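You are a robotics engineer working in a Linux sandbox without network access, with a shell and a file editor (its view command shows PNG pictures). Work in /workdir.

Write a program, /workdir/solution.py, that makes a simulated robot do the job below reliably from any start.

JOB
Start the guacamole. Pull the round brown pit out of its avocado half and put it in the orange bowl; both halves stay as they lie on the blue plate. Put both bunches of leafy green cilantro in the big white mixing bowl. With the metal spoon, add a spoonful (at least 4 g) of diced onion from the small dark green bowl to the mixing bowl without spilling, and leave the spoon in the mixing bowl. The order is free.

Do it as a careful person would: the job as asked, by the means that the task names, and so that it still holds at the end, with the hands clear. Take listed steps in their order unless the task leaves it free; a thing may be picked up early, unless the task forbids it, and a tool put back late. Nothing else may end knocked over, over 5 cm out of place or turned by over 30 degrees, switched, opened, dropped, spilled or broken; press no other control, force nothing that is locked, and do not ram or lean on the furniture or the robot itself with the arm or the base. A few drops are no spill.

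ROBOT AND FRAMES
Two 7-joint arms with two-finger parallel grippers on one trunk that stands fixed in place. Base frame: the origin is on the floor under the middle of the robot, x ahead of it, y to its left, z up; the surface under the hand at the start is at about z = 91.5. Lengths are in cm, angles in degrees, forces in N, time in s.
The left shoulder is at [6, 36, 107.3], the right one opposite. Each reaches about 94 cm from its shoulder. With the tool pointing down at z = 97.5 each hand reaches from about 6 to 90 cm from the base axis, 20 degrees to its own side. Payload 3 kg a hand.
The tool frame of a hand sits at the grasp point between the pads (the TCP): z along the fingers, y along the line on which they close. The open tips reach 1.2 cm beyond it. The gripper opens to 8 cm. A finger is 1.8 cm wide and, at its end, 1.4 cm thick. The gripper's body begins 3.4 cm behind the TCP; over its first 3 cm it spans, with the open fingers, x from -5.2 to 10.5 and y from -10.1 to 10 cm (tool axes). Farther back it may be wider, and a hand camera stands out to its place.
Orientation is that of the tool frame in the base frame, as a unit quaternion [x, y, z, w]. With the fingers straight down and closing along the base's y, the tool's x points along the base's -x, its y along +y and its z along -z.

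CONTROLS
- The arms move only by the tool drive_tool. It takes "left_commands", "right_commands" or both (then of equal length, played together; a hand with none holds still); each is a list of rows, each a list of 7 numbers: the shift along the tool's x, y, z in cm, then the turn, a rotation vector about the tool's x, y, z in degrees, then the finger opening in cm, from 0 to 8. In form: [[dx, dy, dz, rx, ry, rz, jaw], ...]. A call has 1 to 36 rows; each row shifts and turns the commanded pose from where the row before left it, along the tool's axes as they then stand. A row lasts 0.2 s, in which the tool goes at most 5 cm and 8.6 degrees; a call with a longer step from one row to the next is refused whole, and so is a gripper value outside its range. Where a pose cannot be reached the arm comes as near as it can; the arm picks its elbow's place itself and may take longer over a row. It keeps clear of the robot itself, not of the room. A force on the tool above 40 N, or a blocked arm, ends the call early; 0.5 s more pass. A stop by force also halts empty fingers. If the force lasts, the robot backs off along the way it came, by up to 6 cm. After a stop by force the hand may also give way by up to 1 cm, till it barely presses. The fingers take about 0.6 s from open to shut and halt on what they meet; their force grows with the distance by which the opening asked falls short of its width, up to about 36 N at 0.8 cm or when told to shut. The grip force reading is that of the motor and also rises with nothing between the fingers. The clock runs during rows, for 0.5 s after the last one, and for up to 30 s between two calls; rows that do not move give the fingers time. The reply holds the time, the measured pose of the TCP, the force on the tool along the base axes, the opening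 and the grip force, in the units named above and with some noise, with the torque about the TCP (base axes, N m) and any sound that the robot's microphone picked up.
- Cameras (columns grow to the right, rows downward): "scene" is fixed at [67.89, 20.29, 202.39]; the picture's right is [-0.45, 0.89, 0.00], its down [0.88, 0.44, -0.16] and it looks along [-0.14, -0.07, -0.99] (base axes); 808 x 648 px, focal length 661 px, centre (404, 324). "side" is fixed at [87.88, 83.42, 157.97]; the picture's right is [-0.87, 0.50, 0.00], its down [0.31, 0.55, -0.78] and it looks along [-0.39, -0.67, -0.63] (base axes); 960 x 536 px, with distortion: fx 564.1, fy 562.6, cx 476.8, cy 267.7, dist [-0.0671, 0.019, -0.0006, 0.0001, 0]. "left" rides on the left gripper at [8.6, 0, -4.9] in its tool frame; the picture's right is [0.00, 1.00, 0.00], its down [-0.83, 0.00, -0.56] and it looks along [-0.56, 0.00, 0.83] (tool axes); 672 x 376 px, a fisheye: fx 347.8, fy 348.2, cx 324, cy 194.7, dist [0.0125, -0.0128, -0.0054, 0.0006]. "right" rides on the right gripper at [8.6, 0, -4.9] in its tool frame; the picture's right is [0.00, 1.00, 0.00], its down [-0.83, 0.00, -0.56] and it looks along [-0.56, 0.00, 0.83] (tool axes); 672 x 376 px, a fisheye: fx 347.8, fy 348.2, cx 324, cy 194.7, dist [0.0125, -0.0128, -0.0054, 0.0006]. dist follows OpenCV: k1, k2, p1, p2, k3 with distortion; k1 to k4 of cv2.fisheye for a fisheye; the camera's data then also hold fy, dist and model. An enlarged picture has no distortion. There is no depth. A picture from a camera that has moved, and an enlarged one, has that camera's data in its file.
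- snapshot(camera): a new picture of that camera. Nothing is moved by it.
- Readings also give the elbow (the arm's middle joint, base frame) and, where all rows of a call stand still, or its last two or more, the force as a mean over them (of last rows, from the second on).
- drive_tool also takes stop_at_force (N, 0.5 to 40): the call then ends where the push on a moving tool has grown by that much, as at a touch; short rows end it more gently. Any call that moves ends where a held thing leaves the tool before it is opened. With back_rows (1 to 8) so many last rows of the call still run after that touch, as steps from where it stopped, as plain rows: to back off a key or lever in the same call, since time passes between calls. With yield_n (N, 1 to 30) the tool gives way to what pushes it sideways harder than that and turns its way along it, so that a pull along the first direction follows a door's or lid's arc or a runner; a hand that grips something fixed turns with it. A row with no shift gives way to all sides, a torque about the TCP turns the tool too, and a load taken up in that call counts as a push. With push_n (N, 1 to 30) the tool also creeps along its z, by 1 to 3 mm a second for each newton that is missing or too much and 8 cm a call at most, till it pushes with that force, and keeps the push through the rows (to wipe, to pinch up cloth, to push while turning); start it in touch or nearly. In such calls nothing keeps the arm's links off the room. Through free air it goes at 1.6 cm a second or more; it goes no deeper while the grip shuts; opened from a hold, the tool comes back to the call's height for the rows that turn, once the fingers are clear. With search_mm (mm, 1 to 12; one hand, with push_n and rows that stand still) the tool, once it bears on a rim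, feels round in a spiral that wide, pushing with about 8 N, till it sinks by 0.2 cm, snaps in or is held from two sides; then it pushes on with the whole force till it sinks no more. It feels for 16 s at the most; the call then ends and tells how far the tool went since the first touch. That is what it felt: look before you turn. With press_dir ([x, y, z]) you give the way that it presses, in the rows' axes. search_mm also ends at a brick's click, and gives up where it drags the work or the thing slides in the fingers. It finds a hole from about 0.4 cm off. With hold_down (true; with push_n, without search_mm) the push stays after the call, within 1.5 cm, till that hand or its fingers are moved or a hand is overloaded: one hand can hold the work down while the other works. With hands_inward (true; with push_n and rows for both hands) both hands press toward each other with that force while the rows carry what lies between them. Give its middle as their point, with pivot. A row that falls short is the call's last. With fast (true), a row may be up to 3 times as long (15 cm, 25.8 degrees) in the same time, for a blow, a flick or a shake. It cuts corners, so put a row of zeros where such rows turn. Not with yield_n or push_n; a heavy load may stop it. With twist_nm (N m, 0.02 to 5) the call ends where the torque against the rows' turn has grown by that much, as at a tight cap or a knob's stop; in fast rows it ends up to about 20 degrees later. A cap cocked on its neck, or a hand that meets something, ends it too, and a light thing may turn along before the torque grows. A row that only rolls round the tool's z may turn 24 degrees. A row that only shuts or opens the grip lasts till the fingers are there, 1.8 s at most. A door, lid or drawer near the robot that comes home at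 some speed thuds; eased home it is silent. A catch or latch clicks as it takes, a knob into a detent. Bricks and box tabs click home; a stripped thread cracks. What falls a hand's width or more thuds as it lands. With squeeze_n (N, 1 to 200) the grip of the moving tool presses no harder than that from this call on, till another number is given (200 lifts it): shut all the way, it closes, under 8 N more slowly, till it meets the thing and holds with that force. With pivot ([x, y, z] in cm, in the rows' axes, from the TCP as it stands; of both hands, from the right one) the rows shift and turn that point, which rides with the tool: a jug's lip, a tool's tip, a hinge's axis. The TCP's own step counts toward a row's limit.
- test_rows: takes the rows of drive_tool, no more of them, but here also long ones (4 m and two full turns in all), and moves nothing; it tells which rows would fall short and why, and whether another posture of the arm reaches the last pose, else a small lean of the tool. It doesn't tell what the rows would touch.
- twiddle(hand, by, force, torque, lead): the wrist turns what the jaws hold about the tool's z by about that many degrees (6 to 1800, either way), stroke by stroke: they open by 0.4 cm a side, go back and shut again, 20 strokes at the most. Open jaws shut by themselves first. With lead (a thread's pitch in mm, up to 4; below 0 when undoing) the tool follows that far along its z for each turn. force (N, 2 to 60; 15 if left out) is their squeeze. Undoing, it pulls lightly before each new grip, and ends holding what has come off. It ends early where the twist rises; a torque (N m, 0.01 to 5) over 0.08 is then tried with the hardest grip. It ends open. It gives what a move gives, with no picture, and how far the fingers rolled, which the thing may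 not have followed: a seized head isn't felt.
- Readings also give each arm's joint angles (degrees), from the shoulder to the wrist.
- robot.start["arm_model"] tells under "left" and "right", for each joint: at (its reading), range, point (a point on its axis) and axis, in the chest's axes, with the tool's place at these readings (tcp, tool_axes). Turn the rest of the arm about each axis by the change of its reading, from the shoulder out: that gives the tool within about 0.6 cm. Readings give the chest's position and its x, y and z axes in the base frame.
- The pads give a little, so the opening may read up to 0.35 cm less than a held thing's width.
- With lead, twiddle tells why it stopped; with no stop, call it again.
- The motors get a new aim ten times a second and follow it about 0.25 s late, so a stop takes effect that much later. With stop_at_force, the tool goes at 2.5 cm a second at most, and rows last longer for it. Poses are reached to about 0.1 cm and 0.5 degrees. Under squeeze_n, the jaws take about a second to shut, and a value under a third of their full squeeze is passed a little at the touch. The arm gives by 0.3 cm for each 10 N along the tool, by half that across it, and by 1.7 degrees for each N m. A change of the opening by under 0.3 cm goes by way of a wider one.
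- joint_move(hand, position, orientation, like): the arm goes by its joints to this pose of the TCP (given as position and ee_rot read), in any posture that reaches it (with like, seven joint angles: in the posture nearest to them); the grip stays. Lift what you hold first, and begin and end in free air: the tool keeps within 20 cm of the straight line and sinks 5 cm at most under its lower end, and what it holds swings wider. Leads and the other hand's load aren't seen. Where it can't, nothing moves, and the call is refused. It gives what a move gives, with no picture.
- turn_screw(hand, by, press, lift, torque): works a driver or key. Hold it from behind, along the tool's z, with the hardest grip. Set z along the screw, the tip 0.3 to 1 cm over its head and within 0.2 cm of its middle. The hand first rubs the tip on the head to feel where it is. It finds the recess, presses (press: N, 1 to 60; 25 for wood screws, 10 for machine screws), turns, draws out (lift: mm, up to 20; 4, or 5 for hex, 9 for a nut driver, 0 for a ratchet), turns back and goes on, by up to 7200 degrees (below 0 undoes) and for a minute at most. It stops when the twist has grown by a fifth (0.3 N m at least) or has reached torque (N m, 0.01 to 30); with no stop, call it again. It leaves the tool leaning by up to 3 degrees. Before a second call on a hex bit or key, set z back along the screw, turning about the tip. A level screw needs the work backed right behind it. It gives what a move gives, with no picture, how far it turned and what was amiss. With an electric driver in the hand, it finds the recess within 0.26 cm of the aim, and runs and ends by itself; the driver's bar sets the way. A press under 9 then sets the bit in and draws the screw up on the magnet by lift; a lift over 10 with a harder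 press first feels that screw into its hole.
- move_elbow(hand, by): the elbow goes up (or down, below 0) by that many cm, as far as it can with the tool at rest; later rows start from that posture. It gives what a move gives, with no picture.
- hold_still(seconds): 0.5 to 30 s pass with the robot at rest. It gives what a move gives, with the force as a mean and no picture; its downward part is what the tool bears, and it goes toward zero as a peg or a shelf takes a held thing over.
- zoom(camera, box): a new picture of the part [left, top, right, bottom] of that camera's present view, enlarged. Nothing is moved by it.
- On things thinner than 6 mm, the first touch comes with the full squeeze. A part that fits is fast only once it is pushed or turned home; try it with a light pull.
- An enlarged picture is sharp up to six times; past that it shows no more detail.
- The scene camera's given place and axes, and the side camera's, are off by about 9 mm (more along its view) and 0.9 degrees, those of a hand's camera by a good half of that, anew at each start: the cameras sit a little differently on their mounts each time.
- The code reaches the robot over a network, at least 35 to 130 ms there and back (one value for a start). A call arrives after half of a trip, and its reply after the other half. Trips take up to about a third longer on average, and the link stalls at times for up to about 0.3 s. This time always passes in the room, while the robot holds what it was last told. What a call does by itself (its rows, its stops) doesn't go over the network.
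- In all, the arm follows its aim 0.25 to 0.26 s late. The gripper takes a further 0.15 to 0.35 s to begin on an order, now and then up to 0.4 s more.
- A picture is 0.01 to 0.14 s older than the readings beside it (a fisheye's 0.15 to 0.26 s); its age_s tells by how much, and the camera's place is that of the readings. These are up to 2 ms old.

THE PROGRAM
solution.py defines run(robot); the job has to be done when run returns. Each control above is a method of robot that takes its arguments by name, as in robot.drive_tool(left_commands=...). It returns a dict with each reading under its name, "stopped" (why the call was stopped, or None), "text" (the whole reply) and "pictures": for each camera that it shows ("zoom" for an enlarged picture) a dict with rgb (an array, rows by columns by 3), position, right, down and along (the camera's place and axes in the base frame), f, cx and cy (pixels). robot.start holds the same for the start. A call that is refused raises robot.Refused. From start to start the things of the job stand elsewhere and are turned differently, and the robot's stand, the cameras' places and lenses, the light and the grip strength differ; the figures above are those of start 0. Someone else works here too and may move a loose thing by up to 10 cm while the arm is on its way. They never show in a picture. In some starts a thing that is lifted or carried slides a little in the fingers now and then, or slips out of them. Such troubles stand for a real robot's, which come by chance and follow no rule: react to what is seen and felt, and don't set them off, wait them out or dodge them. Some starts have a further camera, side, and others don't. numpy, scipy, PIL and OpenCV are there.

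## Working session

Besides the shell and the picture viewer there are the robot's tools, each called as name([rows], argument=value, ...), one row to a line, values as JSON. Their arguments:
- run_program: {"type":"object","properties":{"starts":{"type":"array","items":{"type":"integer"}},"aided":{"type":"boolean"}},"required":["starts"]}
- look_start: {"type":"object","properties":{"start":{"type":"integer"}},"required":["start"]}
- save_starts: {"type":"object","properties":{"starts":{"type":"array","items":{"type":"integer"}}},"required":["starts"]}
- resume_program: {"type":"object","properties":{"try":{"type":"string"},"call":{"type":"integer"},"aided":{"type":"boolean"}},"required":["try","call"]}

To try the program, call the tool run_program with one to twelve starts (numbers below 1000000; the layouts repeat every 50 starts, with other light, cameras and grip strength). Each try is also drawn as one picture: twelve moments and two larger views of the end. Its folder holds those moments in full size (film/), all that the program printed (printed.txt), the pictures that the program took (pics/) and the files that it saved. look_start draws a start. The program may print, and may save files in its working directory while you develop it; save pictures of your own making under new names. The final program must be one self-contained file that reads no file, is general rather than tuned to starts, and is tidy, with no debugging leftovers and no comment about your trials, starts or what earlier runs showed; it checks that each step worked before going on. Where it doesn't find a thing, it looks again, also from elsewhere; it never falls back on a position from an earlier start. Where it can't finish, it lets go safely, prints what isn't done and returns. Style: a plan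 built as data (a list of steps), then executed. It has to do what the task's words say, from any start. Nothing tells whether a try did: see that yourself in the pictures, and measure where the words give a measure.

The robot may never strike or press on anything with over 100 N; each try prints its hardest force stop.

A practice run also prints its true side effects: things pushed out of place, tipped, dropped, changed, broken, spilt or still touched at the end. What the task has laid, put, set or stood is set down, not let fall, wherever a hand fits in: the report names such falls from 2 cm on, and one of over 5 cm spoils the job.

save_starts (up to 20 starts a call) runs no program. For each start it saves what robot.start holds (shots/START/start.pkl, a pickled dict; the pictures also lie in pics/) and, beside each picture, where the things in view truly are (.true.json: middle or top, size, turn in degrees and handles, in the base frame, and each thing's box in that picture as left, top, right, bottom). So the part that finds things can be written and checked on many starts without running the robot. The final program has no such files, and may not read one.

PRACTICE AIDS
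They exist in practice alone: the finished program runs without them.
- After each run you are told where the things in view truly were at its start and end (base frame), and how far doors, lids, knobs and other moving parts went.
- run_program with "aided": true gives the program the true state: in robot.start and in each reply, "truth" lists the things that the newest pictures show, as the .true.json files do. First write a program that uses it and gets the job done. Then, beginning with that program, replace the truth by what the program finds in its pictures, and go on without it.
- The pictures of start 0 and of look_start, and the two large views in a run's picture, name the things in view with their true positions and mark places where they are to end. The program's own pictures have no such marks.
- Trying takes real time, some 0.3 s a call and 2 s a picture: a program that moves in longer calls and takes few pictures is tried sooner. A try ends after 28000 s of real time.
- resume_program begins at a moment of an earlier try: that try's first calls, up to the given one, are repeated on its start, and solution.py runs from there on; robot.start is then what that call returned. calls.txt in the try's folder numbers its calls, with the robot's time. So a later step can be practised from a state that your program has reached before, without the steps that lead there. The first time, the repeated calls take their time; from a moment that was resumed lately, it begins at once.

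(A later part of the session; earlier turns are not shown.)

```bash
cd /workdir; cat src/d_job.py
```

```text
# ---------------------------------------------------------------- the job

# Paths of the spoon's tip as (cm ahead of the bowl's middle, cm over the counter, dip).
OVER_BOWL = (2.0, 14.0, 0)
DIVE = [OVER_BOWL, (-1.0, 10.0, 40), (-2.0, 5.5, 60)]
SCOOP = [DIVE[-1], (-1.4, 2.4, 58), (-0.1, 1.55, 47), (1.4, 1.7, 35), (2.4, 2.6, 23),
         (2.5, 4.0, 12), (2.3, 5.9, -3)]
SHAKE = [(-3, 8), (-3, 15), (-3, 8), (-3, 0), (-3, -8), (-3, -15), (-3, -8), (-3, 0),
         (4, 0), (11, 0), (4, 0), (-3, 0)]
CARRY = (2.4, 12.3, -3)
POUR = [CARRY, (2.0, 8.0, 18), (1.2, 5.0, 31), (0.3, 3.2, 42), (-0.7, 3.0, 55), (-1.5, 3.5, 64)]
WITHDRAW = [POUR[-1], (0.0, 10.0, 40), OVER_BOWL]
LAY = [OVER_BOWL, (3.5, 7.0, 22), (4.6, 3.0, 30), (5.0, 1.3, 32)]


class Job:
    """What is known about the counter, and the actions and checks of the plan."""

    def __init__(self, robot):
        self.robot = robot
        self.hands = [Hand(robot, "left"), Hand(robot, "right")]
        self.hand = self.hands[0]
        self.places = {}
        self.course = None
        self.slide, self.sag = 0.0, 0.0
        self.onion = 0.0
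        self.finders = {
            "mixing bowl": (find_mixing_bowl, None, 80),
            "onion bowl": (find_onion_bowl, "mixing bowl", 40),
            "orange bowl": (find_orange_bowl, "mixing bowl", 60),
            "plate": (find_plate, "mixing bowl", 40),
            "pit": (find_pit, "plate", 30),
            "spoon": (find_spoon, "onion bowl", 32),
            "cilantro": (lambda *view: find_cilantro(*view, self.at("mixing bowl")),
                         "mixing bowl", 62),
        }

    # ------------------------------------------------------------ looking

    def at(self, name):
        return self.places[name].centre

    def nearest(self, name):
        return min(self.hands, key=lambda hand: apart(hand.shoulder, self.at(name)))

    def scene(self):
        return Picture(self.robot.snapshot(camera="scene")["pictures"]["scene"])

    def wide_views(self):
        """Pictures of the whole counter: from the fixed camera, then from the hands."""
        for hand in self.hands:
            hand.park()
        yield self.scene()
        for hand in self.hands:
            for turn, out in product((-30, 10, 50), (48, 30)):
                way = hand.sign * turn
                hand.travel(hand.shoulder + out * heading(way) + up(20), way + 180, 10)
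                yield hand.look()
            hand.park()
            yield self.scene()

    def survey(self, *names):
        """Finds the things roughly, each beside one that is already known."""
        missing = [name for name in self.finders if name in names]
        for picture in self.wide_views():
            for name in list(missing):
                finder, beside, reach = self.finders[name]
                if beside is None or beside in self.places:
                    near = self.at(beside) if beside else np.array([60.0, 0.0, COUNTER])
                    found = finder(picture, near, reach)
                    if found:
                        self.places[name] = found
                        missing.remove(name)
            if not missing:
                return
        raise Failed(f"no camera shows the {' or the '.join(missing)}")

    def spot(self, name, picture, reach=13):
        found = self.finders[name][0](picture, self.at(name), reach)
        DEBUG_NOTE(self, name, found)
        if found:
            self.places[name] = found
        return found

    def sight(self, name):
        """Finds a thing with the hand's camera, backing off for a wider view if need be."""
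        hand = self.hand
        for lift in (0, 9, 9):
            hand.rise(hand.position[2] + lift)
            if self.spot(name, hand.look()):
                return
        if not self.spot(name, self.scene(), 25):
            raise Failed(f"the {name} isn't where it was")

    def approach(self, name, pose_for, slack):
        """Goes to the pose that suits a thing until a look from there shows it as expected."""
        for _ in range(5):
            expected = self.places[name]
            position, yaw, tilt = pose_for(expected)
            self.hand.travel(position, yaw, tilt)
            self.sight(name)
            seen = self.places[name]
            if (apart(seen.centre, expected.centre) < slack and abs(wrap(seen.yaw - expected.yaw)) < 12
                    and self.hand.position[2] < position[2] + 1):
                return seen
        raise Failed(f"the {name} can't be pinned down")

    def look_down_on(self, name, distance):
        """Finds a thing exactly from straight above, and leaves the camera there."""
        hand = self.hand
        for _ in range(3):
            centre = self.at(name)
            yaw = hand.outward(centre) + 10 * hand.sign
            hand.aim(centre, yaw, CAMERA_TILT, distance)
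            height = hand.position[2]
            self.sight(name)
            if apart(centre, self.at(name)) < 4 and hand.position[2] < height + 1:
                return hand.picture
        raise Failed(f"the {name} can't be pinned down")

    def use(self, hand):
        """Gives the counter to this hand and, the first time, measures how its camera sits."""
        for other in self.hands:
            if other is not hand:
                other.park()
        self.hand = hand
        for shift in (0, 10):
            if hand.mount is None:
                spot = self.at("onion bowl") + shift * heading(
                    bearing(self.at("orange bowl") - self.at("onion bowl")))
                across, views = heading(hand.outward(spot) + 90), []
                for turn, tilt, aside, distance in ((180, 0, -6, 30), (180, 0, 6, 30),
                                                    (100, 17, 0, 25), (20, 34, 0, 28)):
                    hand.aim(spot + aside * across, hand.outward(spot) + hand.sign * turn,
                             tilt, distance)
                    hand.settle()
                    views.append((hand.look(), hand.measured()[1]))
                hand.mount = camera_mount(views, spot)
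                DEBUG_NOTE(self, "mount", hand.mount)
        if hand.mount is None:
            hand.mount = np.zeros(6)
        return hand

    def find_things(self):
        self.survey("mixing bowl", "onion bowl", "orange bowl", "plate")

    def things_are_found(self):
        return all(name in self.places for name in ("mixing bowl", "onion bowl", "orange bowl"))

    # ------------------------------------------------------------ the pit

    def take_pit(self):
        self.survey("plate", "pit", "orange bowl")
        hand = self.use(self.nearest("mixing bowl"))
        bowl = self.at("mixing bowl")
        hand.jaw = 4.2 if self.at("pit")[2] == PIT_SEATED else 5.5
        pit = self.approach("pit", lambda pit: (pit.centre + up(9), bearing(pit.centre - bowl) + 8, 0),
                            0.8).centre
        seated = pit[2] == PIT_SEATED
        hand.move(pit + up(3.6))
        hand.settle()
        hand.lower(pit[2] + 0.3 * seated, 3, 0.3)
        if (hand.position[2] > pit[2] + 1.5 or not self.spot("pit", hand.look())
                or apart(self.at("pit"), pit) > 1.5):
            raise Failed("the pit isn't between the fingers")
        if seated:
            hand.move(hand.position - up(0.15))
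        hand.grip(PIT, 2.6, 3.9)
        before = flesh_round(hand.look(), pit)
        hand.move(hand.position + up(2), pace=0.5)
        hand.check_hold()
        after = flesh_round(hand.look(), pit + up(2))
        DEBUG_NOTE(self, "flesh", (np.sum(before & after), np.sum(before | after)))
        if seated and np.sum(before & after) > 0.7 * np.sum(before | after):
            hand.lower(hand.source[0][2], 3)
            hand.open(4.2)
            raise Failed("the avocado half came up with the pit")

    def put_pit(self):
        hand = self.hand
        yaw = hand.yaw
        bowl = self.approach("orange bowl", lambda bowl: (bowl.centre + up(13), yaw, 0), 3.5).centre
        hand.check_hold()
        hand.move(bowl + up(6.5), pace=2)
        hand.lower(COUNTER + 2, 3)
        if hand.position[2] > COUNTER + 5:
            raise Failed("the pit touched something above the bowl's floor")
        hand.open(4.5)
        hand.rise(COUNTER + 13)

    def pit_is_in_bowl(self):
        picture = self.look_down_on("orange bowl", 27)
        pit = find_pit(picture, self.at("orange bowl"), 6)
        return bool(pit) and apart(pit.centre, self.at("orange bowl")) < 4.5

    # ------------------------------------------------------------ the spoon

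    def room_for_grip(self, spoon, slide):
        """How far the leaning gripper's body would stay from the bowls round the spoon."""
        gaps = []
        for name, radius in (("onion bowl", 5.2), ("orange bowl", 8.5), ("mixing bowl", 14)):
            along, across, _ = (self.at(name) - spoon.centre) @ axes(spoon.yaw)
            outside = np.maximum(np.abs([along + slide + 6.9, across]) - [2.6, 10.2], 0)
            gaps.append(np.hypot(*outside) - radius)
        return min(gaps)

    def hover_over_spoon(self):
        self.hand.jaw = 3.0
        return self.approach("spoon", lambda spoon: (
            spoon.centre + axes(spoon.yaw) @ SPOON_GRIP + up(12), spoon.yaw, SPOON_TILT), 1.0)

    def lower_onto_spoon(self, point, yaw, tilt):
        hand = self.hand
        hand.travel(point + up(5.5), yaw, tilt)
        hand.settle()
        hand.lower(point[2], 4, 0.5)
        if hand.position[2] > point[2] + 0.5:
            raise Failed("the hand touched something on its way down to the spoon")

    def turn_spoon_round(self, spoon):
        """Turns the spoon end for end with upright fingers, whose body passes over the bowls."""
        hand = self.hand
        neck, height = 0.8 * heading(spoon.yaw), up(2.2)
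        first, last = next(
            (yaw, yaw + turn) for yaw, turn in product((spoon.yaw, spoon.yaw + 180), (180, -180))
            if abs(hand.wound(spoon.centre, yaw + turn, 0) - hand.wound(spoon.centre, yaw, 0) - turn) < 50)
        hand.travel(spoon.centre + neck + up(13), first, 0)
        self.lower_onto_spoon(spoon.centre + neck + height, first, 0)
        hand.grip(LEVEL_SPOON, 0.25, 1.5)
        hand.travel(spoon.centre - neck + height + up(3), last, 0)
        hand.check_hold()
        hand.lower(COUNTER + 1.8, 3, 0.3)
        hand.open(3.0)
        self.places["spoon"] = Found(spoon.centre, spoon.yaw + 180)

    def take_spoon(self):
        self.survey("onion bowl", "spoon")
        hand = self.use(self.nearest("mixing bowl"))
        self.look_down_on("onion bowl", 28)
        spoon = self.hover_over_spoon()
        DEBUG_NOTE(self, "room", [self.room_for_grip(spoon, s) for s in (0, 1.5)] + [self.room_for_grip(Found(spoon.centre, spoon.yaw + 180), s) for s in (0, 1.5)])
        if self.room_for_grip(spoon, 1.5) < 0.3:
            self.turn_spoon_round(spoon)
            spoon = self.hover_over_spoon()
        slide = next((s for s in (0, 0.5, 1.0) if self.room_for_grip(spoon, s) > 0.4), 1.5)
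        self.lower_onto_spoon(spoon.centre + axes(spoon.yaw) @ (SPOON_GRIP - [slide, 0, 0.05 * slide]),
                              spoon.yaw, SPOON_TILT)
        hand.grip(BARE_SPOON, 0.55, 1.4)
        self.slide, self.sag = slide, 0.0

    def choose_course(self):
        """The way that the spoon and the bunches point in the mixing bowl."""
        bowl, onion = self.at("mixing bowl"), self.at("onion bowl")
        hand = self.nearest("mixing bowl")
        other = self.nearest("cilantro") if "cilantro" in self.places else hand

        def cost(yaw):
            fine = (abs(wrap(yaw - bearing(bowl - onion))) <= 75,
                    apart(onion - 22 * heading(yaw), hand.shoulder) > 40,
                    hand.can_turn_to(onion, yaw), hand.can_turn_to(bowl, yaw),
                    other.can_turn_to(bowl, yaw))
            return abs(wrap(yaw - other.outward(bowl))) + 1000 * fine.count(False)

        self.course = min(range(-180, 180, 2), key=cost)

    def spoon_pose(self, bowl, ahead, height, dip, roll=0):
        """The hand's position and axes that bring the spoon's tip there."""
        level = axes(self.course, dip, roll)
        tip = bowl + heading(self.course) * ahead + up(height)
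        return (tip - level @ (SPOON_TIP - SPOON_GRIP + [self.slide, 0, 0]),
                level @ tool_axes(0, SPOON_TILT + self.sag))

    def spoon_stand(self, bowl, ahead, height, dip):
        """The same as a position, yaw and tilt."""
        return self.spoon_pose(bowl, ahead, height, dip)[0], self.course, SPOON_TILT + self.sag - dip

    def sweep(self, bowl, path, rows, **options):
        """Leads the spoon's tip along a path. Returns True if a touch asked for ended it."""
        if np.linalg.norm(self.spoon_stand(bowl, *path[0])[0] - self.hand.position) > 0.3:
            self.hand.move(*self.spoon_stand(bowl, *path[0]))
        return self.hand.follow([self.spoon_pose(bowl, *point) for point in smooth_path(path, rows)],
                                **options)

    def hold_spoon_over(self, name, stand, slack):
        found = self.approach(name, lambda bowl: self.spoon_stand(bowl.centre, *stand), slack)
        self.hand.check_hold()
        return found.centre

    def measure_grip(self):
        """Sees against the white of the mixing bowl how the spoon sits in the fingers."""
        bowl = self.hold_spoon_over("mixing bowl", OVER_BOWL, 3.5)
        grip = spoon_grip(self.hand.picture, *self.hand.measured())
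        DEBUG_NOTE(self, "grip", grip)
        if grip is None or not -2.5 < grip[0] < 3 or abs(grip[1]) > 25:
            self.hand.put_back()
            raise Failed("the spoon doesn't sit right in the fingers")
        if abs(grip[0] - self.slide) > 0.6 or abs(grip[1] - self.sag) > 6:
            self.slide, self.sag = grip
        return bowl

    def scoop(self):
        """Takes a spoonful and shakes off, over the bowl, what lies loose. False if it is hindered."""
        hand = self.hand
        bowl = self.hold_spoon_over("onion bowl", OVER_BOWL, 1.0)
        hindered = self.sweep(bowl, DIVE, 10, stop_at_force=6)
        hand.settle()
        moved = self.spot("onion bowl", hand.look()) and apart(self.at("onion bowl"), bowl) > 1.2
        if hindered or moved or self.sweep(bowl, SCOOP, 28, stop_at_force=6):
            hand.move(*self.spoon_stand(bowl, -1.0, 7.0, 58), pace=0.8)
            return False
        hand.follow([self.spoon_pose(bowl, *SCOOP[-1][:2], dip, roll) for dip, roll in SHAKE])
        hand.load = FULL_SPOON
        hand.move(*self.spoon_stand(bowl, *CARRY))
        return True

    def pour(self):
        hand = self.hand
        bowl = self.hold_spoon_over("mixing bowl", CARRY, 3.5)
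        position, yaw, tilt = self.spoon_stand(bowl, *POUR[-1])
        spot = bowl + np.clip(hand.within_reach(position, yaw, tilt) - position, -3.2, 3.2)
        if self.sweep(spot, POUR, 22, stop_at_force=6):
            hand.move(*self.spoon_stand(spot, -1.0, 6.0, 60), pace=0.8)
        hand.load = BARE_SPOON
        self.sweep(spot, WITHDRAW, 10)

    def measure_onion(self):
        hand, bowl = self.hand, self.at("mixing bowl")
        side = np.sign(wrap(hand.outward(bowl) + 180 - self.course))
        hand.travel(*self.spoon_stand(bowl + 8 * heading(self.course + 90 * side), 7, 14, 0))
        self.sight("mixing bowl")
        bowl = self.at("mixing bowl")
        self.onion = onion_area(hand.look_closely(bowl + up(1), 7.5), bowl)
        DEBUG_NOTE(self, "onion area", self.onion)

    def add_onion(self):
        if self.course is None:
            with suppress(Failed):
                self.spot_cilantro()
            self.choose_course()
        for _ in range(5):
            if self.onion >= ENOUGH_ONION:
                return
            self.measure_grip()
            if self.scoop():
                self.pour()
                self.measure_onion()
        if self.onion < ENOUGH_ONION:
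            raise Failed("too little onion has reached the mixing bowl")

    def spot_cilantro(self):
        finder, beside, reach = self.finders["cilantro"]
        found = finder(self.scene(), self.at(beside), reach)
        if found:
            self.places["cilantro"] = found

    def leave_spoon(self):
        hand = self.hand
        self.sweep(self.measure_grip(), LAY, 18, stop_at_force=3)
        if hand.position[2] > COUNTER + 11:
            raise Failed("the spoon touched something above the bowl's floor")
        hand.open(2.2)
        hand.move(hand.position + up(5), pace=1)

    def onion_and_spoon_are_in_bowl(self):
        if self.onion < ENOUGH_ONION:
            return False
        self.hand.aim(self.at("mixing bowl") + up(3), self.course, 30, 24)
        self.sight("mixing bowl")
        return spoon_leans_in(self.hand.picture, self.at("mixing bowl"), self.course)

    # ------------------------------------------------------------ the cilantro

    def take_bunch(self):
        self.survey("cilantro")
        hand = self.use(self.nearest("cilantro"))
        if self.course is None:
            self.choose_course()
        tilt = np.clip(hand.least_tilt(self.at("mixing bowl") + up(11), self.course) + 9, 25, 35)
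        hand.jaw = 8.0
        bunch = self.approach("cilantro", lambda bunch: (at_height(bunch.centre, COUNTER + 20),
                                                         bunch.yaw, tilt), 1.5)
        above = hand.picture
        on_board = usual(ring_colours(above, at_height(bunch.centre, COUNTER), 9, 12)).redness > 0.35
        floor = COUNTER + 2 * on_board
        hand.move(at_height(bunch.centre, floor + 10.5), bunch.yaw, tilt)
        hand.settle()
        if not still_there(above, hand.look(),
                           at_height(bunch.centre + 4 * heading(bunch.yaw), floor + 6.3)):
            raise Failed("the cilantro is no longer under the hand")
        DEBUG_NOTE(self, "still", DEBUG[-1])
        for force in (3, 6):
            if hand.position[2] > floor + 4.7:
                hand.lower(floor + 3.9, force)
        if hand.position[2] > floor + 4.9:
            raise Failed("the fingers don't get down beside the cilantro")
        hand.move(hand.position + up(0.15))
        hand.grip(BUNCH, 4.0, 7.2, force=SQUEEZE)
        hand.move(at_height(hand.position, BUNCH.lane), pace=1.5)
        hand.check_hold()

    def put_bunch(self, side):
        hand = self.hand
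        offset = side * ASIDE * heading(self.course + 90) - 2.5 * heading(self.course)

        def pose_over(bowl):
            position = at_height(bowl.centre + offset, BUNCH.lane)
            return position, self.course, max(hand.least_tilt(position, self.course),
                                              hand.source[2] - 20)

        bowl = self.places["mixing bowl"]
        hand.travel(*pose_over(bowl))
        for picture in (hand.look, self.scene):
            if self.spot("mixing bowl", picture()):
                break
        if apart(self.at("mixing bowl"), bowl.centre) > 1.5:
            hand.travel(*pose_over(self.places["mixing bowl"]))
        hand.check_hold()
        hand.lower(COUNTER + 8, 3, 0.5)
        hand.open(hand.width + 1.5)
        hand.move(hand.position - 6 * hand.axes[:, 2] + up(2), pace=1.2)

    def bunches_are_in_bowl(self, count):
        hand, bowl = self.hand, self.at("mixing bowl")
        hand.aim(bowl + up(8), hand.outward(bowl) + 5 * hand.sign, 45, 25)
        self.sight("mixing bowl")
        DEBUG_NOTE(self, "leaf area", leaf_area(hand.picture, self.at("mixing bowl")))
        return leaf_area(hand.picture, self.at("mixing bowl")) > LEAF_COVER[count]

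    # ------------------------------------------------------------ after trouble

    def free_hand(self):
        """Opens fingers that have lost their load and lifts the hand clear."""
        hand = self.hand
        if not hand.holds():
            hand.open(max(hand.jaw, hand.width + 1.5))
        hand.rise(hand.load.lane)

    def let_go(self):
        if self.hand.holds():
            self.hand.put_back()
        self.free_hand()


SQUEEZE, ASIDE = 5, 3.0

# ---------------------------------------------------------------- the plan

Step = namedtuple("Step", "goal take then check")
TRIES = 4


def make_plan(job):
    return [
        Step("finding the bowls", job.find_things, [], job.things_are_found),
        Step("the pit in the orange bowl", job.take_pit, [job.put_pit], job.pit_is_in_bowl),
        Step("a spoonful of onion and the spoon in the mixing bowl", job.take_spoon,
             [job.add_onion, job.leave_spoon], job.onion_and_spoon_are_in_bowl),
        Step("the first bunch of cilantro in the mixing bowl", job.take_bunch,
             [partial(job.put_bunch, 1)], partial(job.bunches_are_in_bowl, 1)),
        Step("the second bunch of cilantro in the mixing bowl", job.take_bunch,
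             [partial(job.put_bunch, -1)], partial(job.bunches_are_in_bowl, 2)),
    ]


def carry_out(job, step):
    """Tries a step until its check passes. Returns whether it did."""
    troubles = (Failed, job.robot.Refused)
    for _ in range(TRIES):
        try:
            if not job.hand.holds():
                step.take()
            for action in step.then:
                action()
        except troubles as trouble:
            print(f"Trouble with {step.goal}: {trouble}.")
            with suppress(*troubles):
                job.free_hand()
        with suppress(*troubles):
            if not job.hand.holds() and step.check():
                return True
    with suppress(*troubles):
        job.let_go()
    return False


def run(robot):
    job = Job(robot)
    plan = make_plan(job)
    undone = []
    for step in plan:
        if step is not plan[0] and not job.things_are_found() or not carry_out(job, step):
            undone.append(step.goal)
    for hand in job.hands:
        with suppress(Failed, robot.Refused):
            hand.park()
    print(f"Not done: {'; '.join(undone)}." if undone else "Every step is done and checked.")
```

```bash
cd /workdir; cat src/b0_util.py src/b1_calib.py src/b2_find.py src/b3_herb.py
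```

```text
def peak(image):
    """Column, row and value of the highest point, between pixels."""
    row, column = np.unravel_index(np.argmax(image), image.shape)

    def between(line, at):
        if not 0 < at < len(line) - 1:
            return at
        before, top, after = line[at - 1:at + 2]
        return at + 0.5 * (before - after) / min(before - 2 * top + after, -1e-9)

    return between(image[row], column), between(image[:, column], row), image[row, column]


def peaks(image, least, spacing):
    """The peaks over least, highest first."""
    image = image.astype(np.float32)
    while image.max() > least:
        column, row, value = peak(image)
        yield column, row, value
        cv2.circle(image, (round(column), round(row)), int(spacing), float(least), -1)


def edge_field(rgb, blur):
    """Edges as complex numbers: twice the angle of their normal, and a clearness up to 1."""
    image = cv2.GaussianBlur(np.log(rgb.astype(np.float32) + 30), (0, 0), blur)
    down, right = np.gradient(image * blur, axis=(0, 1))
    field = np.sum((right + 1j * down) ** 2, axis=2)
    size = np.sqrt(np.abs(field))
    return field / (size * (size + 0.03) + 1e-12)


def correlate(image, kernel):
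    parts = (np.real, np.imag) if np.iscomplexobj(image) else (np.real,)
    return sum(cv2.filter2D(part(image).astype(np.float32), -1, part(kernel).astype(np.float32),
                            borderType=cv2.BORDER_CONSTANT) for part in parts)


def offsets(reach, scale):
    """A square grid of offsets as complex numbers."""
    steps = np.arange(-int(reach * scale), int(reach * scale) + 1) / scale
    return steps[None, :] + 1j * steps[:, None]


def best_fit(score, guesses, steps):
    """The highest score that is reached uphill from the best few guesses, and where."""
    def climb(start):
        corners = start + np.r_[np.zeros((1, len(steps))), np.diag(steps)]
        return optimize.minimize(lambda x: -score(x), start, method="Nelder-Mead",
                                 options={"initial_simplex": corners, "xatol": 0.01, "fatol": 0.001})

    top = min(map(climb, sorted(np.array(list(guesses)), key=score)[-8:]), key=lambda top: top.fun)
    return top.x, -top.fun


# ---------------------------------------------------------------- camera mounts

def shared_specks(first, second):
    """Pairs of points at which two flat views show the same speck."""
    def fine(flat):
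        grey = np.log(flat.rgb.mean(axis=2) + 10)
        return flat.blur(grey, 0.06) - flat.blur(grey, 0.4)

    a, b = fine(first), fine(second)
    patch, search = int(1.2 * first.scale), int(3.6 * first.scale)
    both = ndimage.minimum_filter(first.valid & second.valid, 2 * patch, mode="constant")
    both = np.pad(both[search:-search, search:-search], search)
    specks = cv2.goodFeaturesToTrack(a, 500, 0.001, patch, mask=both.astype(np.uint8))
    pairs = []
    for x, y in [] if specks is None else specks[:, 0].astype(int):
        match = cv2.matchTemplate(b[y - search:y + search + 1, x - search:x + search + 1],
                                  a[y - patch:y + patch + 1, x - patch:x + patch + 1],
                                  cv2.TM_CCOEFF_NORMED)
        column, row, likeness = peak(match)
        cv2.circle(match, (round(column), round(row)), patch // 3, 0, -1)
        if likeness > max(0.65, match.max() + 0.2):
            pairs.append((first.point(x, y), second.point(x + column + patch - search,
                                                          y + row + patch - search)))
    return np.reshape(pairs, (-1, 2, 3))


def camera_mount(views, spot):
    """The shift and turn of a hand's camera, in tool axes, that make its views agree.

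    Each view is a picture of the counter round the spot and the tool's axes at that moment.
    Returns None if the views have too little in common.
    """
    flats = [Flat(picture, at_height(spot, COUNTER), 24, 12) for picture, _ in views]
    links = [(views[a], views[b], shared_specks(flats[a], flats[b]))
             for a in range(len(views)) for b in range(a)]

    def on_counter(view, points, mount):
        picture, frame = view
        origin = picture.position + frame @ mount[:3]
        rays = (points - picture.position) @ Rotation.from_rotvec(frame @ mount[3:]).as_matrix().T
        return (origin + rays * (COUNTER - origin[2]) / rays[:, 2:])[:, :2]

    def gaps(mount):
        return np.concatenate([on_counter(a, pairs[:, 0], mount) - on_counter(b, pairs[:, 1], mount)
                               for a, b, pairs in links])

    mount, likely = np.zeros(6), np.repeat([0.3, 0.006], 3)
    for slack in np.geomspace(1, 0.06, 12):
        weight = 1 / (1 + np.sum(gaps(mount) ** 2, axis=1, keepdims=True) / slack ** 2)
        mount = optimize.least_squares(
            lambda m: np.r_[np.ravel(gaps(m) * weight), slack * m / likely], mount, x_scale=likely).x
    agreeing = np.sum(np.linalg.norm(gaps(mount), axis=1) < 0.2)
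    DEBUG.append(([len(l[2]) for l in links], int(agreeing), round(float(np.median(np.linalg.norm(gaps(mount), axis=1))),3)))
    return mount if agreeing >= 30 and np.all(np.abs(mount) < 5 * likely) else None


# ---------------------------------------------------------------- finding things
# Each finder takes a picture, a point to search round and a reach, and gives a Found or None.

Found = namedtuple("Found", "centre yaw", defaults=[0.0])
Colours = namedtuple("Colours", "hue saturation value redness")


def ring_colours(picture, centre, inner, outer):
    """The colours between two radii round a centre."""
    points = centre + np.array([radius * heading(angle) for angle in range(0, 360, 5)
                                for radius in np.linspace(inner, outer, 5)])
    x, y = np.round(picture.project(points[picture.sees(points)])).astype(int).T
    rgb = np.float32(picture.rgb[y, x] if len(x) else [[0, 0, 0]]) + 1
    return Colours(*cv2.cvtColor(rgb[None] / 256, cv2.COLOR_RGB2HSV)[0].T,
                   np.log(rgb[:, 0] / rgb[:, 1]))


def usual(colours):
    return Colours(*np.median(colours, axis=1))


def blue(hue, saturation, value, *_):
    return (hue > 150) & (hue < 235) & (saturation > 0.22) & (value > 0.1)


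def find_rim(picture, near, reach, radius, z, fits):
    """The clearest round rim of that radius and height whose colours fit."""
    far = reach > 30
    flat = Flat(picture, at_height(near, z), reach + radius + 1, 6 if far else 10)
    grid = offsets(radius + 1, flat.scale)
    ring = np.exp(-((np.abs(grid) - radius) * flat.scale / 1.3) ** 2)
    ring /= ring.sum()
    seen = ndimage.binary_erosion(flat.valid, iterations=3)
    score = correlate(edge_field(flat.rgb, 1.2) * seen, ring * np.exp(2j * np.angle(grid)))
    score *= (flat.radius < reach) / np.maximum(correlate(seen, ring), 0.6)
    for column, row, v in peaks(score, 0.55 if far else 0.38, 1.5 * flat.scale):
        centre = flat.point(column, row)
        if fits(partial(ring_colours, picture, centre)):
            DEBUG.append(v)
            return Found(at_height(centre, COUNTER))
    return None


def find_mixing_bowl(picture, near, reach):
    def fits(colours):
        wall = colours(9.3, 10.4)
        return np.mean((wall.saturation < 0.42) & (wall.value > 0.3) & (wall.redness > -0.15)) > 0.3

    return find_rim(picture, near, reach, 10.8, COUNTER + 9.1, fits)


def find_onion_bowl(picture, near, reach):
    def fits(colours):
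        wall, onion = usual(colours(4.3, 4.8)), usual(colours(1.5, 3.2))
        return (wall.value < 0.5 and wall.redness < 0.15 and onion.saturation < 0.45
                and onion.redness > wall.redness + 0.06)

    return find_rim(picture, near, reach, 5.05, COUNTER + 4.8, fits)


def find_orange_bowl(picture, near, reach):
    def fits(colours):
        lip = max(usual(colours(r, r + 0.15)).redness for r in np.arange(6.3, 7.2, 0.15))
        inside = usual(colours(3, 5.5))
        return inside.value > 0.35 and inside.saturation < 0.6 and -0.05 < inside.redness < lip - 0.1

    return find_rim(picture, near, reach, 6.75, COUNTER + 5.3, fits)


def find_plate(picture, near, reach):
    flat = Flat(picture, at_height(near, COUNTER + 1), reach + 11, 3)
    disc = np.abs(offsets(11, flat.scale)) < 11
    share = correlate(blue(*flat.hsv(0.3)) & flat.valid, disc / disc.sum())
    column, row, score = peak(share * (flat.radius < reach))
    return Found(flat.point(column, row)) if score > 0.3 else None


def find_pit(picture, near, reach):
    """The pit in its avocado half, or lying loose."""
    def best(flat, reach):
        hue, saturation, value = flat.hsv()
        brown = (np.abs(wrap(hue - 15)) < 20) & (saturation > 0.45) & (value > 0.1) & flat.valid
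        size = np.abs(offsets(2.8, flat.scale))
        inside, around = [
            correlate(brown, zone) / np.maximum(correlate(flat.valid, zone), 0.7 * zone.sum())
            for zone in (size < 1.75, (size > 1.75) & (size < 2.6))]
        column, row, score = peak((inside - around) * (flat.radius < reach))
        return flat.point(column, row), score

    centre, _ = best(Flat(picture, at_height(near, PIT_SEATED), reach + 3, 10), reach)
    sight = centre - picture.position
    facing = axes(bearing(sight), np.degrees(np.arctan2(-sight[2], np.hypot(*sight[:2]))) - 90)
    centre, score = best(Flat(picture, centre, 4.5, 20, facing), 1.5)
    close, wide = [np.mean(blue(*ring_colours(picture, centre, *radii)))
                   for radii in ((2.1, 2.6), (4, 6))]
    z = PIT_SEATED if wide > 0.2 and close < 0.3 else PIT_LOOSE
    sight = centre - picture.position
    DEBUG.append(score)
    return Found(centre + sight * (z - centre[2]) / sight[2]) if score > 0.55 else None


def flesh_round(picture, pit):
    """Where avocado flesh shows round the pit."""
    flat = Flat(picture, pit, 5, 10)
    hue, saturation, value = flat.hsv()
    return (hue > 42) & (hue < 110) & (saturation > 0.45) & (value > 0.25) & flat.valid


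def spoon_outline():
    """Points round the spoon as it lies: along it from its middle, across it, over the counter."""
    along, across, height = np.array([
        (-9.4, 0.0, 0.2), (-9.2, 0.4, 0.2), (-8.6, 0.58, 0.2), (-5.5, 0.57, 0.5), (-2.5, 0.45, 1.0),
        (1.5, 0.3, 1.6), (2.7, 0.27, 1.7), (3.3, 0.45, 1.5), (4.0, 1.3, 1.4), (5.0, 1.8, 1.3),
        (6.1, 1.93, 1.2), (7.0, 1.8, 1.2), (8.0, 1.4, 1.2), (8.8, 0.85, 1.2), (9.25, 0.4, 1.2),
        (9.35, 0.0, 1.2)]).T
    knots = np.r_[0, np.cumsum(np.hypot(np.diff(along), np.diff(across)))]
    side = PchipInterpolator(knots, np.c_[along, across, height])(np.arange(0.1, knots[-1], 0.2))
    return np.r_[side, side[::-1] * [1, -1, 1]]


SPOON = spoon_outline()
SPOON_PARTS = SPOON[:, 0] > 3.3, SPOON[:, 0] <= 3.3


def spoon_match(picture, field, origin, frame):
    """How well the edges of a picture follow both the spoon's head and its handle in that pose."""
    points = origin + SPOON @ frame.T
    pixels = picture.project(points)
    way = (np.roll(pixels, 1, axis=0) - np.roll(pixels, -1, axis=0)) @ [1, 1j]
    edges = ndimage.map_coordinates(field, pixels.T[::-1], order=1)
    match, seen = -np.real(edges * np.exp(-2j * np.angle(way))), picture.sees(points)
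    head, handle = [match[part & seen].sum() / max(np.sum(part & seen), 0.45 * part.sum())
                    for part in SPOON_PARTS]
    return (head + handle + 2 * min(head, handle)) / 4


def find_spoon(picture, near, reach):
    """The spoon lying on the counter; its yaw points to its head."""
    flat = Flat(picture, at_height(near, COUNTER + 1.2), reach + 10, 7)
    field = edge_field(flat.rgb, 1.0) * ndimage.binary_erosion(flat.valid, iterations=3)
    guesses, half = [], 10 * flat.scale
    for yaw in range(0, 360, 4):
        outline = SPOON[:, :2] @ [1, 1j] * np.exp(1j * np.radians(yaw)) * flat.scale
        normals = -np.exp(2j * np.angle(np.roll(outline, 1) - np.roll(outline, -1)))
        score = flat.radius < reach
        for part in SPOON_PARTS:
            kernel, at = np.zeros((2 * half + 1,) * 2, complex), np.round(outline[part])
            np.add.at(kernel, (half + at.imag.astype(int), half + at.real.astype(int)), normals[part])
            score = score * np.maximum(correlate(field, kernel), 0)
        column, row, top = peak(score)
        guesses.append((top, (*flat.point(column, row)[:2], yaw)))
    field = edge_field(picture.rgb, 1.0)
    pose, score = best_fit(
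        lambda pose: spoon_match(picture, field, at_height(pose, COUNTER), axes(pose[2])),
        [pose for _, pose in sorted(guesses)[-8:]], [0.3, 0.3, 2])
    DEBUG.append(score)
    return Found(at_height(pose, COUNTER), pose[2]) if score > 0.33 else None


def spoon_grip(picture, position, frame):
    """How far the held spoon has slid forward and dipped in the fingers; None if it isn't there."""
    field = edge_field(picture.rgb, 1.3)

    def match(grip):
        slide, dip, across = grip
        level = frame @ tool_axes(0, SPOON_TILT).T @ axes(0, dip)
        origin = position + level @ ([slide, across, 0] - SPOON_GRIP)
        return spoon_match(picture, field, origin, level) - 0.003 * abs(dip)

    grip, score = best_fit(match, product(np.arange(-3, 3.6, 0.25), np.arange(-15, 41, 2.5),
                                          (-0.12, 0, 0.12)), [0.1, 1, 0.05])
    DEBUG.append((grip, score))
    return grip[:2] if score > 0.3 else None


def spoon_leans_in(picture, bowl, yaw):
    """Whether the spoon leans in the mixing bowl, about along yaw."""
    field = edge_field(picture.rgb, 1.3)

    def match(pose):
        ahead, across, turn, dip = pose
        frame = axes(yaw + turn, dip)
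        tip = bowl + axes(yaw) @ [ahead, across, 1.5]
        return spoon_match(picture, field, tip - frame @ SPOON_TIP, frame)

    poses = product(np.arange(1, 7.5, 0.5), np.arange(-2.5, 2.6, 0.3), range(-15, 16, 3), (27, 34))
    return best_fit(match, poses, [0.2, 0.2, 1, 2])[1] > 0.38


def onion_area(picture, bowl):
    """How many square cm of the mixing bowl's floor are covered by diced onion."""
    flat = Flat(picture, at_height(bowl, COUNTER + 1.3), 7, 25)
    red, green, blue_part = np.log(flat.blur(flat.rgb, 0.06) + 10).transpose(2, 0, 1)
    pink = (2 * red + blue_part) / 3 - green
    floor = flat.valid & (flat.radius < 6)
    dice = floor & (pink > np.median(pink[flat.radius < 6]) + 0.02)
    return ndimage.binary_opening(dice, iterations=4).sum() / flat.scale ** 2


def leafy(flat):
    """Where the view shows dark green leaves; cut limes are brighter and smooth."""
    hue, saturation, value = flat.hsv(0.1)
    green = (hue > 58) & (hue < 150) & (saturation > 0.42) & (value > 0.07) & flat.valid
    bright = value > 1.4 * min(np.median(np.r_[value[green], 0.25]), 0.3)
    smooth = ndimage.binary_opening(bright, np.abs(offsets(1.5, flat.scale)) < 1.5)
    return green & ~ndimage.binary_dilation(smooth, iterations=int(0.4 * flat.scale))


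def leaf_area(picture, bowl):
    """How many square cm within the mixing bowl's rim are covered by leaves."""
    flat = Flat(picture, at_height(bowl, COUNTER + 8.5), 12, 8)
    return np.sum(leafy(flat) & (flat.radius < 11)) / flat.scale ** 2


def find_bunches(picture, near, reach, bowl):
    """The bunches of cilantro outside the mixing bowl; a yaw points from stems to leaves."""
    flat = Flat(picture, at_height(near, COUNTER + 6), reach + 11, 6)
    leaves = leafy(flat) & (np.linalg.norm(flat.points[..., :2] - bowl[:2], axis=-1) > 12)
    view = np.where(leaves, 1.0, -0.6 * flat.valid)[::2, ::2]
    grid = offsets(12, flat.scale / 2)

    def shape(yaw, margin=0.0):
        local = grid * np.exp(-1j * np.radians(yaw))
        half_width = np.interp(local.real, [-10.5, -9.5, -6, -2, 6.5, 9, 10.5],
                               [-2, 1.2, 1.8, 3.1, 3.1, 1.8, -2])
        return np.clip((half_width + margin - np.abs(local.imag)) * 2 + 0.5, 0, 1)

    def fit(yaw):
        score = correlate(view, (1.5 * shape(yaw) - 0.5 * shape(yaw, 1)) / shape(yaw).sum())
        return (*peak(np.where(flat.radius[::2, ::2] < reach, score, 0)), yaw)

    bunches = []
    for _ in range(2):
        column, row, score, yaw = max(map(fit, range(0, 360, 3)), key=lambda top: top[2])
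        DEBUG.append(score)
        if score < 0.5:
            break
        bunches.append(Found(flat.point(2 * column, 2 * row), yaw))
        middle = np.zeros_like(view)
        middle[round(row), round(column)] = 1
        view[correlate(middle, shape(yaw + 180)) > 0.5] = -0.3
    return bunches


def find_cilantro(picture, near, reach, bowl):
    """Where to grip the bunch nearest the bowl; one finger goes into the crease to a neighbour."""
    bunches = sorted(find_bunches(picture, near, reach, bowl), key=lambda b: apart(b.centre, bowl))
    if not bunches:
        return None
    (centre, yaw), other = bunches[0], bunches[-1]
    if 3 < apart(centre, other.centre) < 10 and abs(wrap(other.yaw - yaw)) < 30:
        yaw += wrap(other.yaw - yaw) * 0.75
        across = (centre - other.centre) @ heading(yaw + 90)
        centre = centre + heading(yaw + 90) * (np.sign(across) * 5.1 - across / 2)
    return Found(centre - 1.8 * heading(yaw), yaw)


def still_there(before, after, point):
    """Whether two pictures show the same leaves at the point."""
    old, new = [flat.blur(flat.rgb[..., 1], 0.15) - flat.blur(flat.rgb[..., 1], 1.0)
                for flat in (Flat(before, point, 3, 8), Flat(after, point, 3.9, 8))]
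    DEBUG.append(peak(cv2.matchTemplate(new, old, cv2.TM_CCOEFF_NORMED)))
    return cv2.matchTemplate(new, old, cv2.TM_CCOEFF_NORMED).max() > 0.4
```

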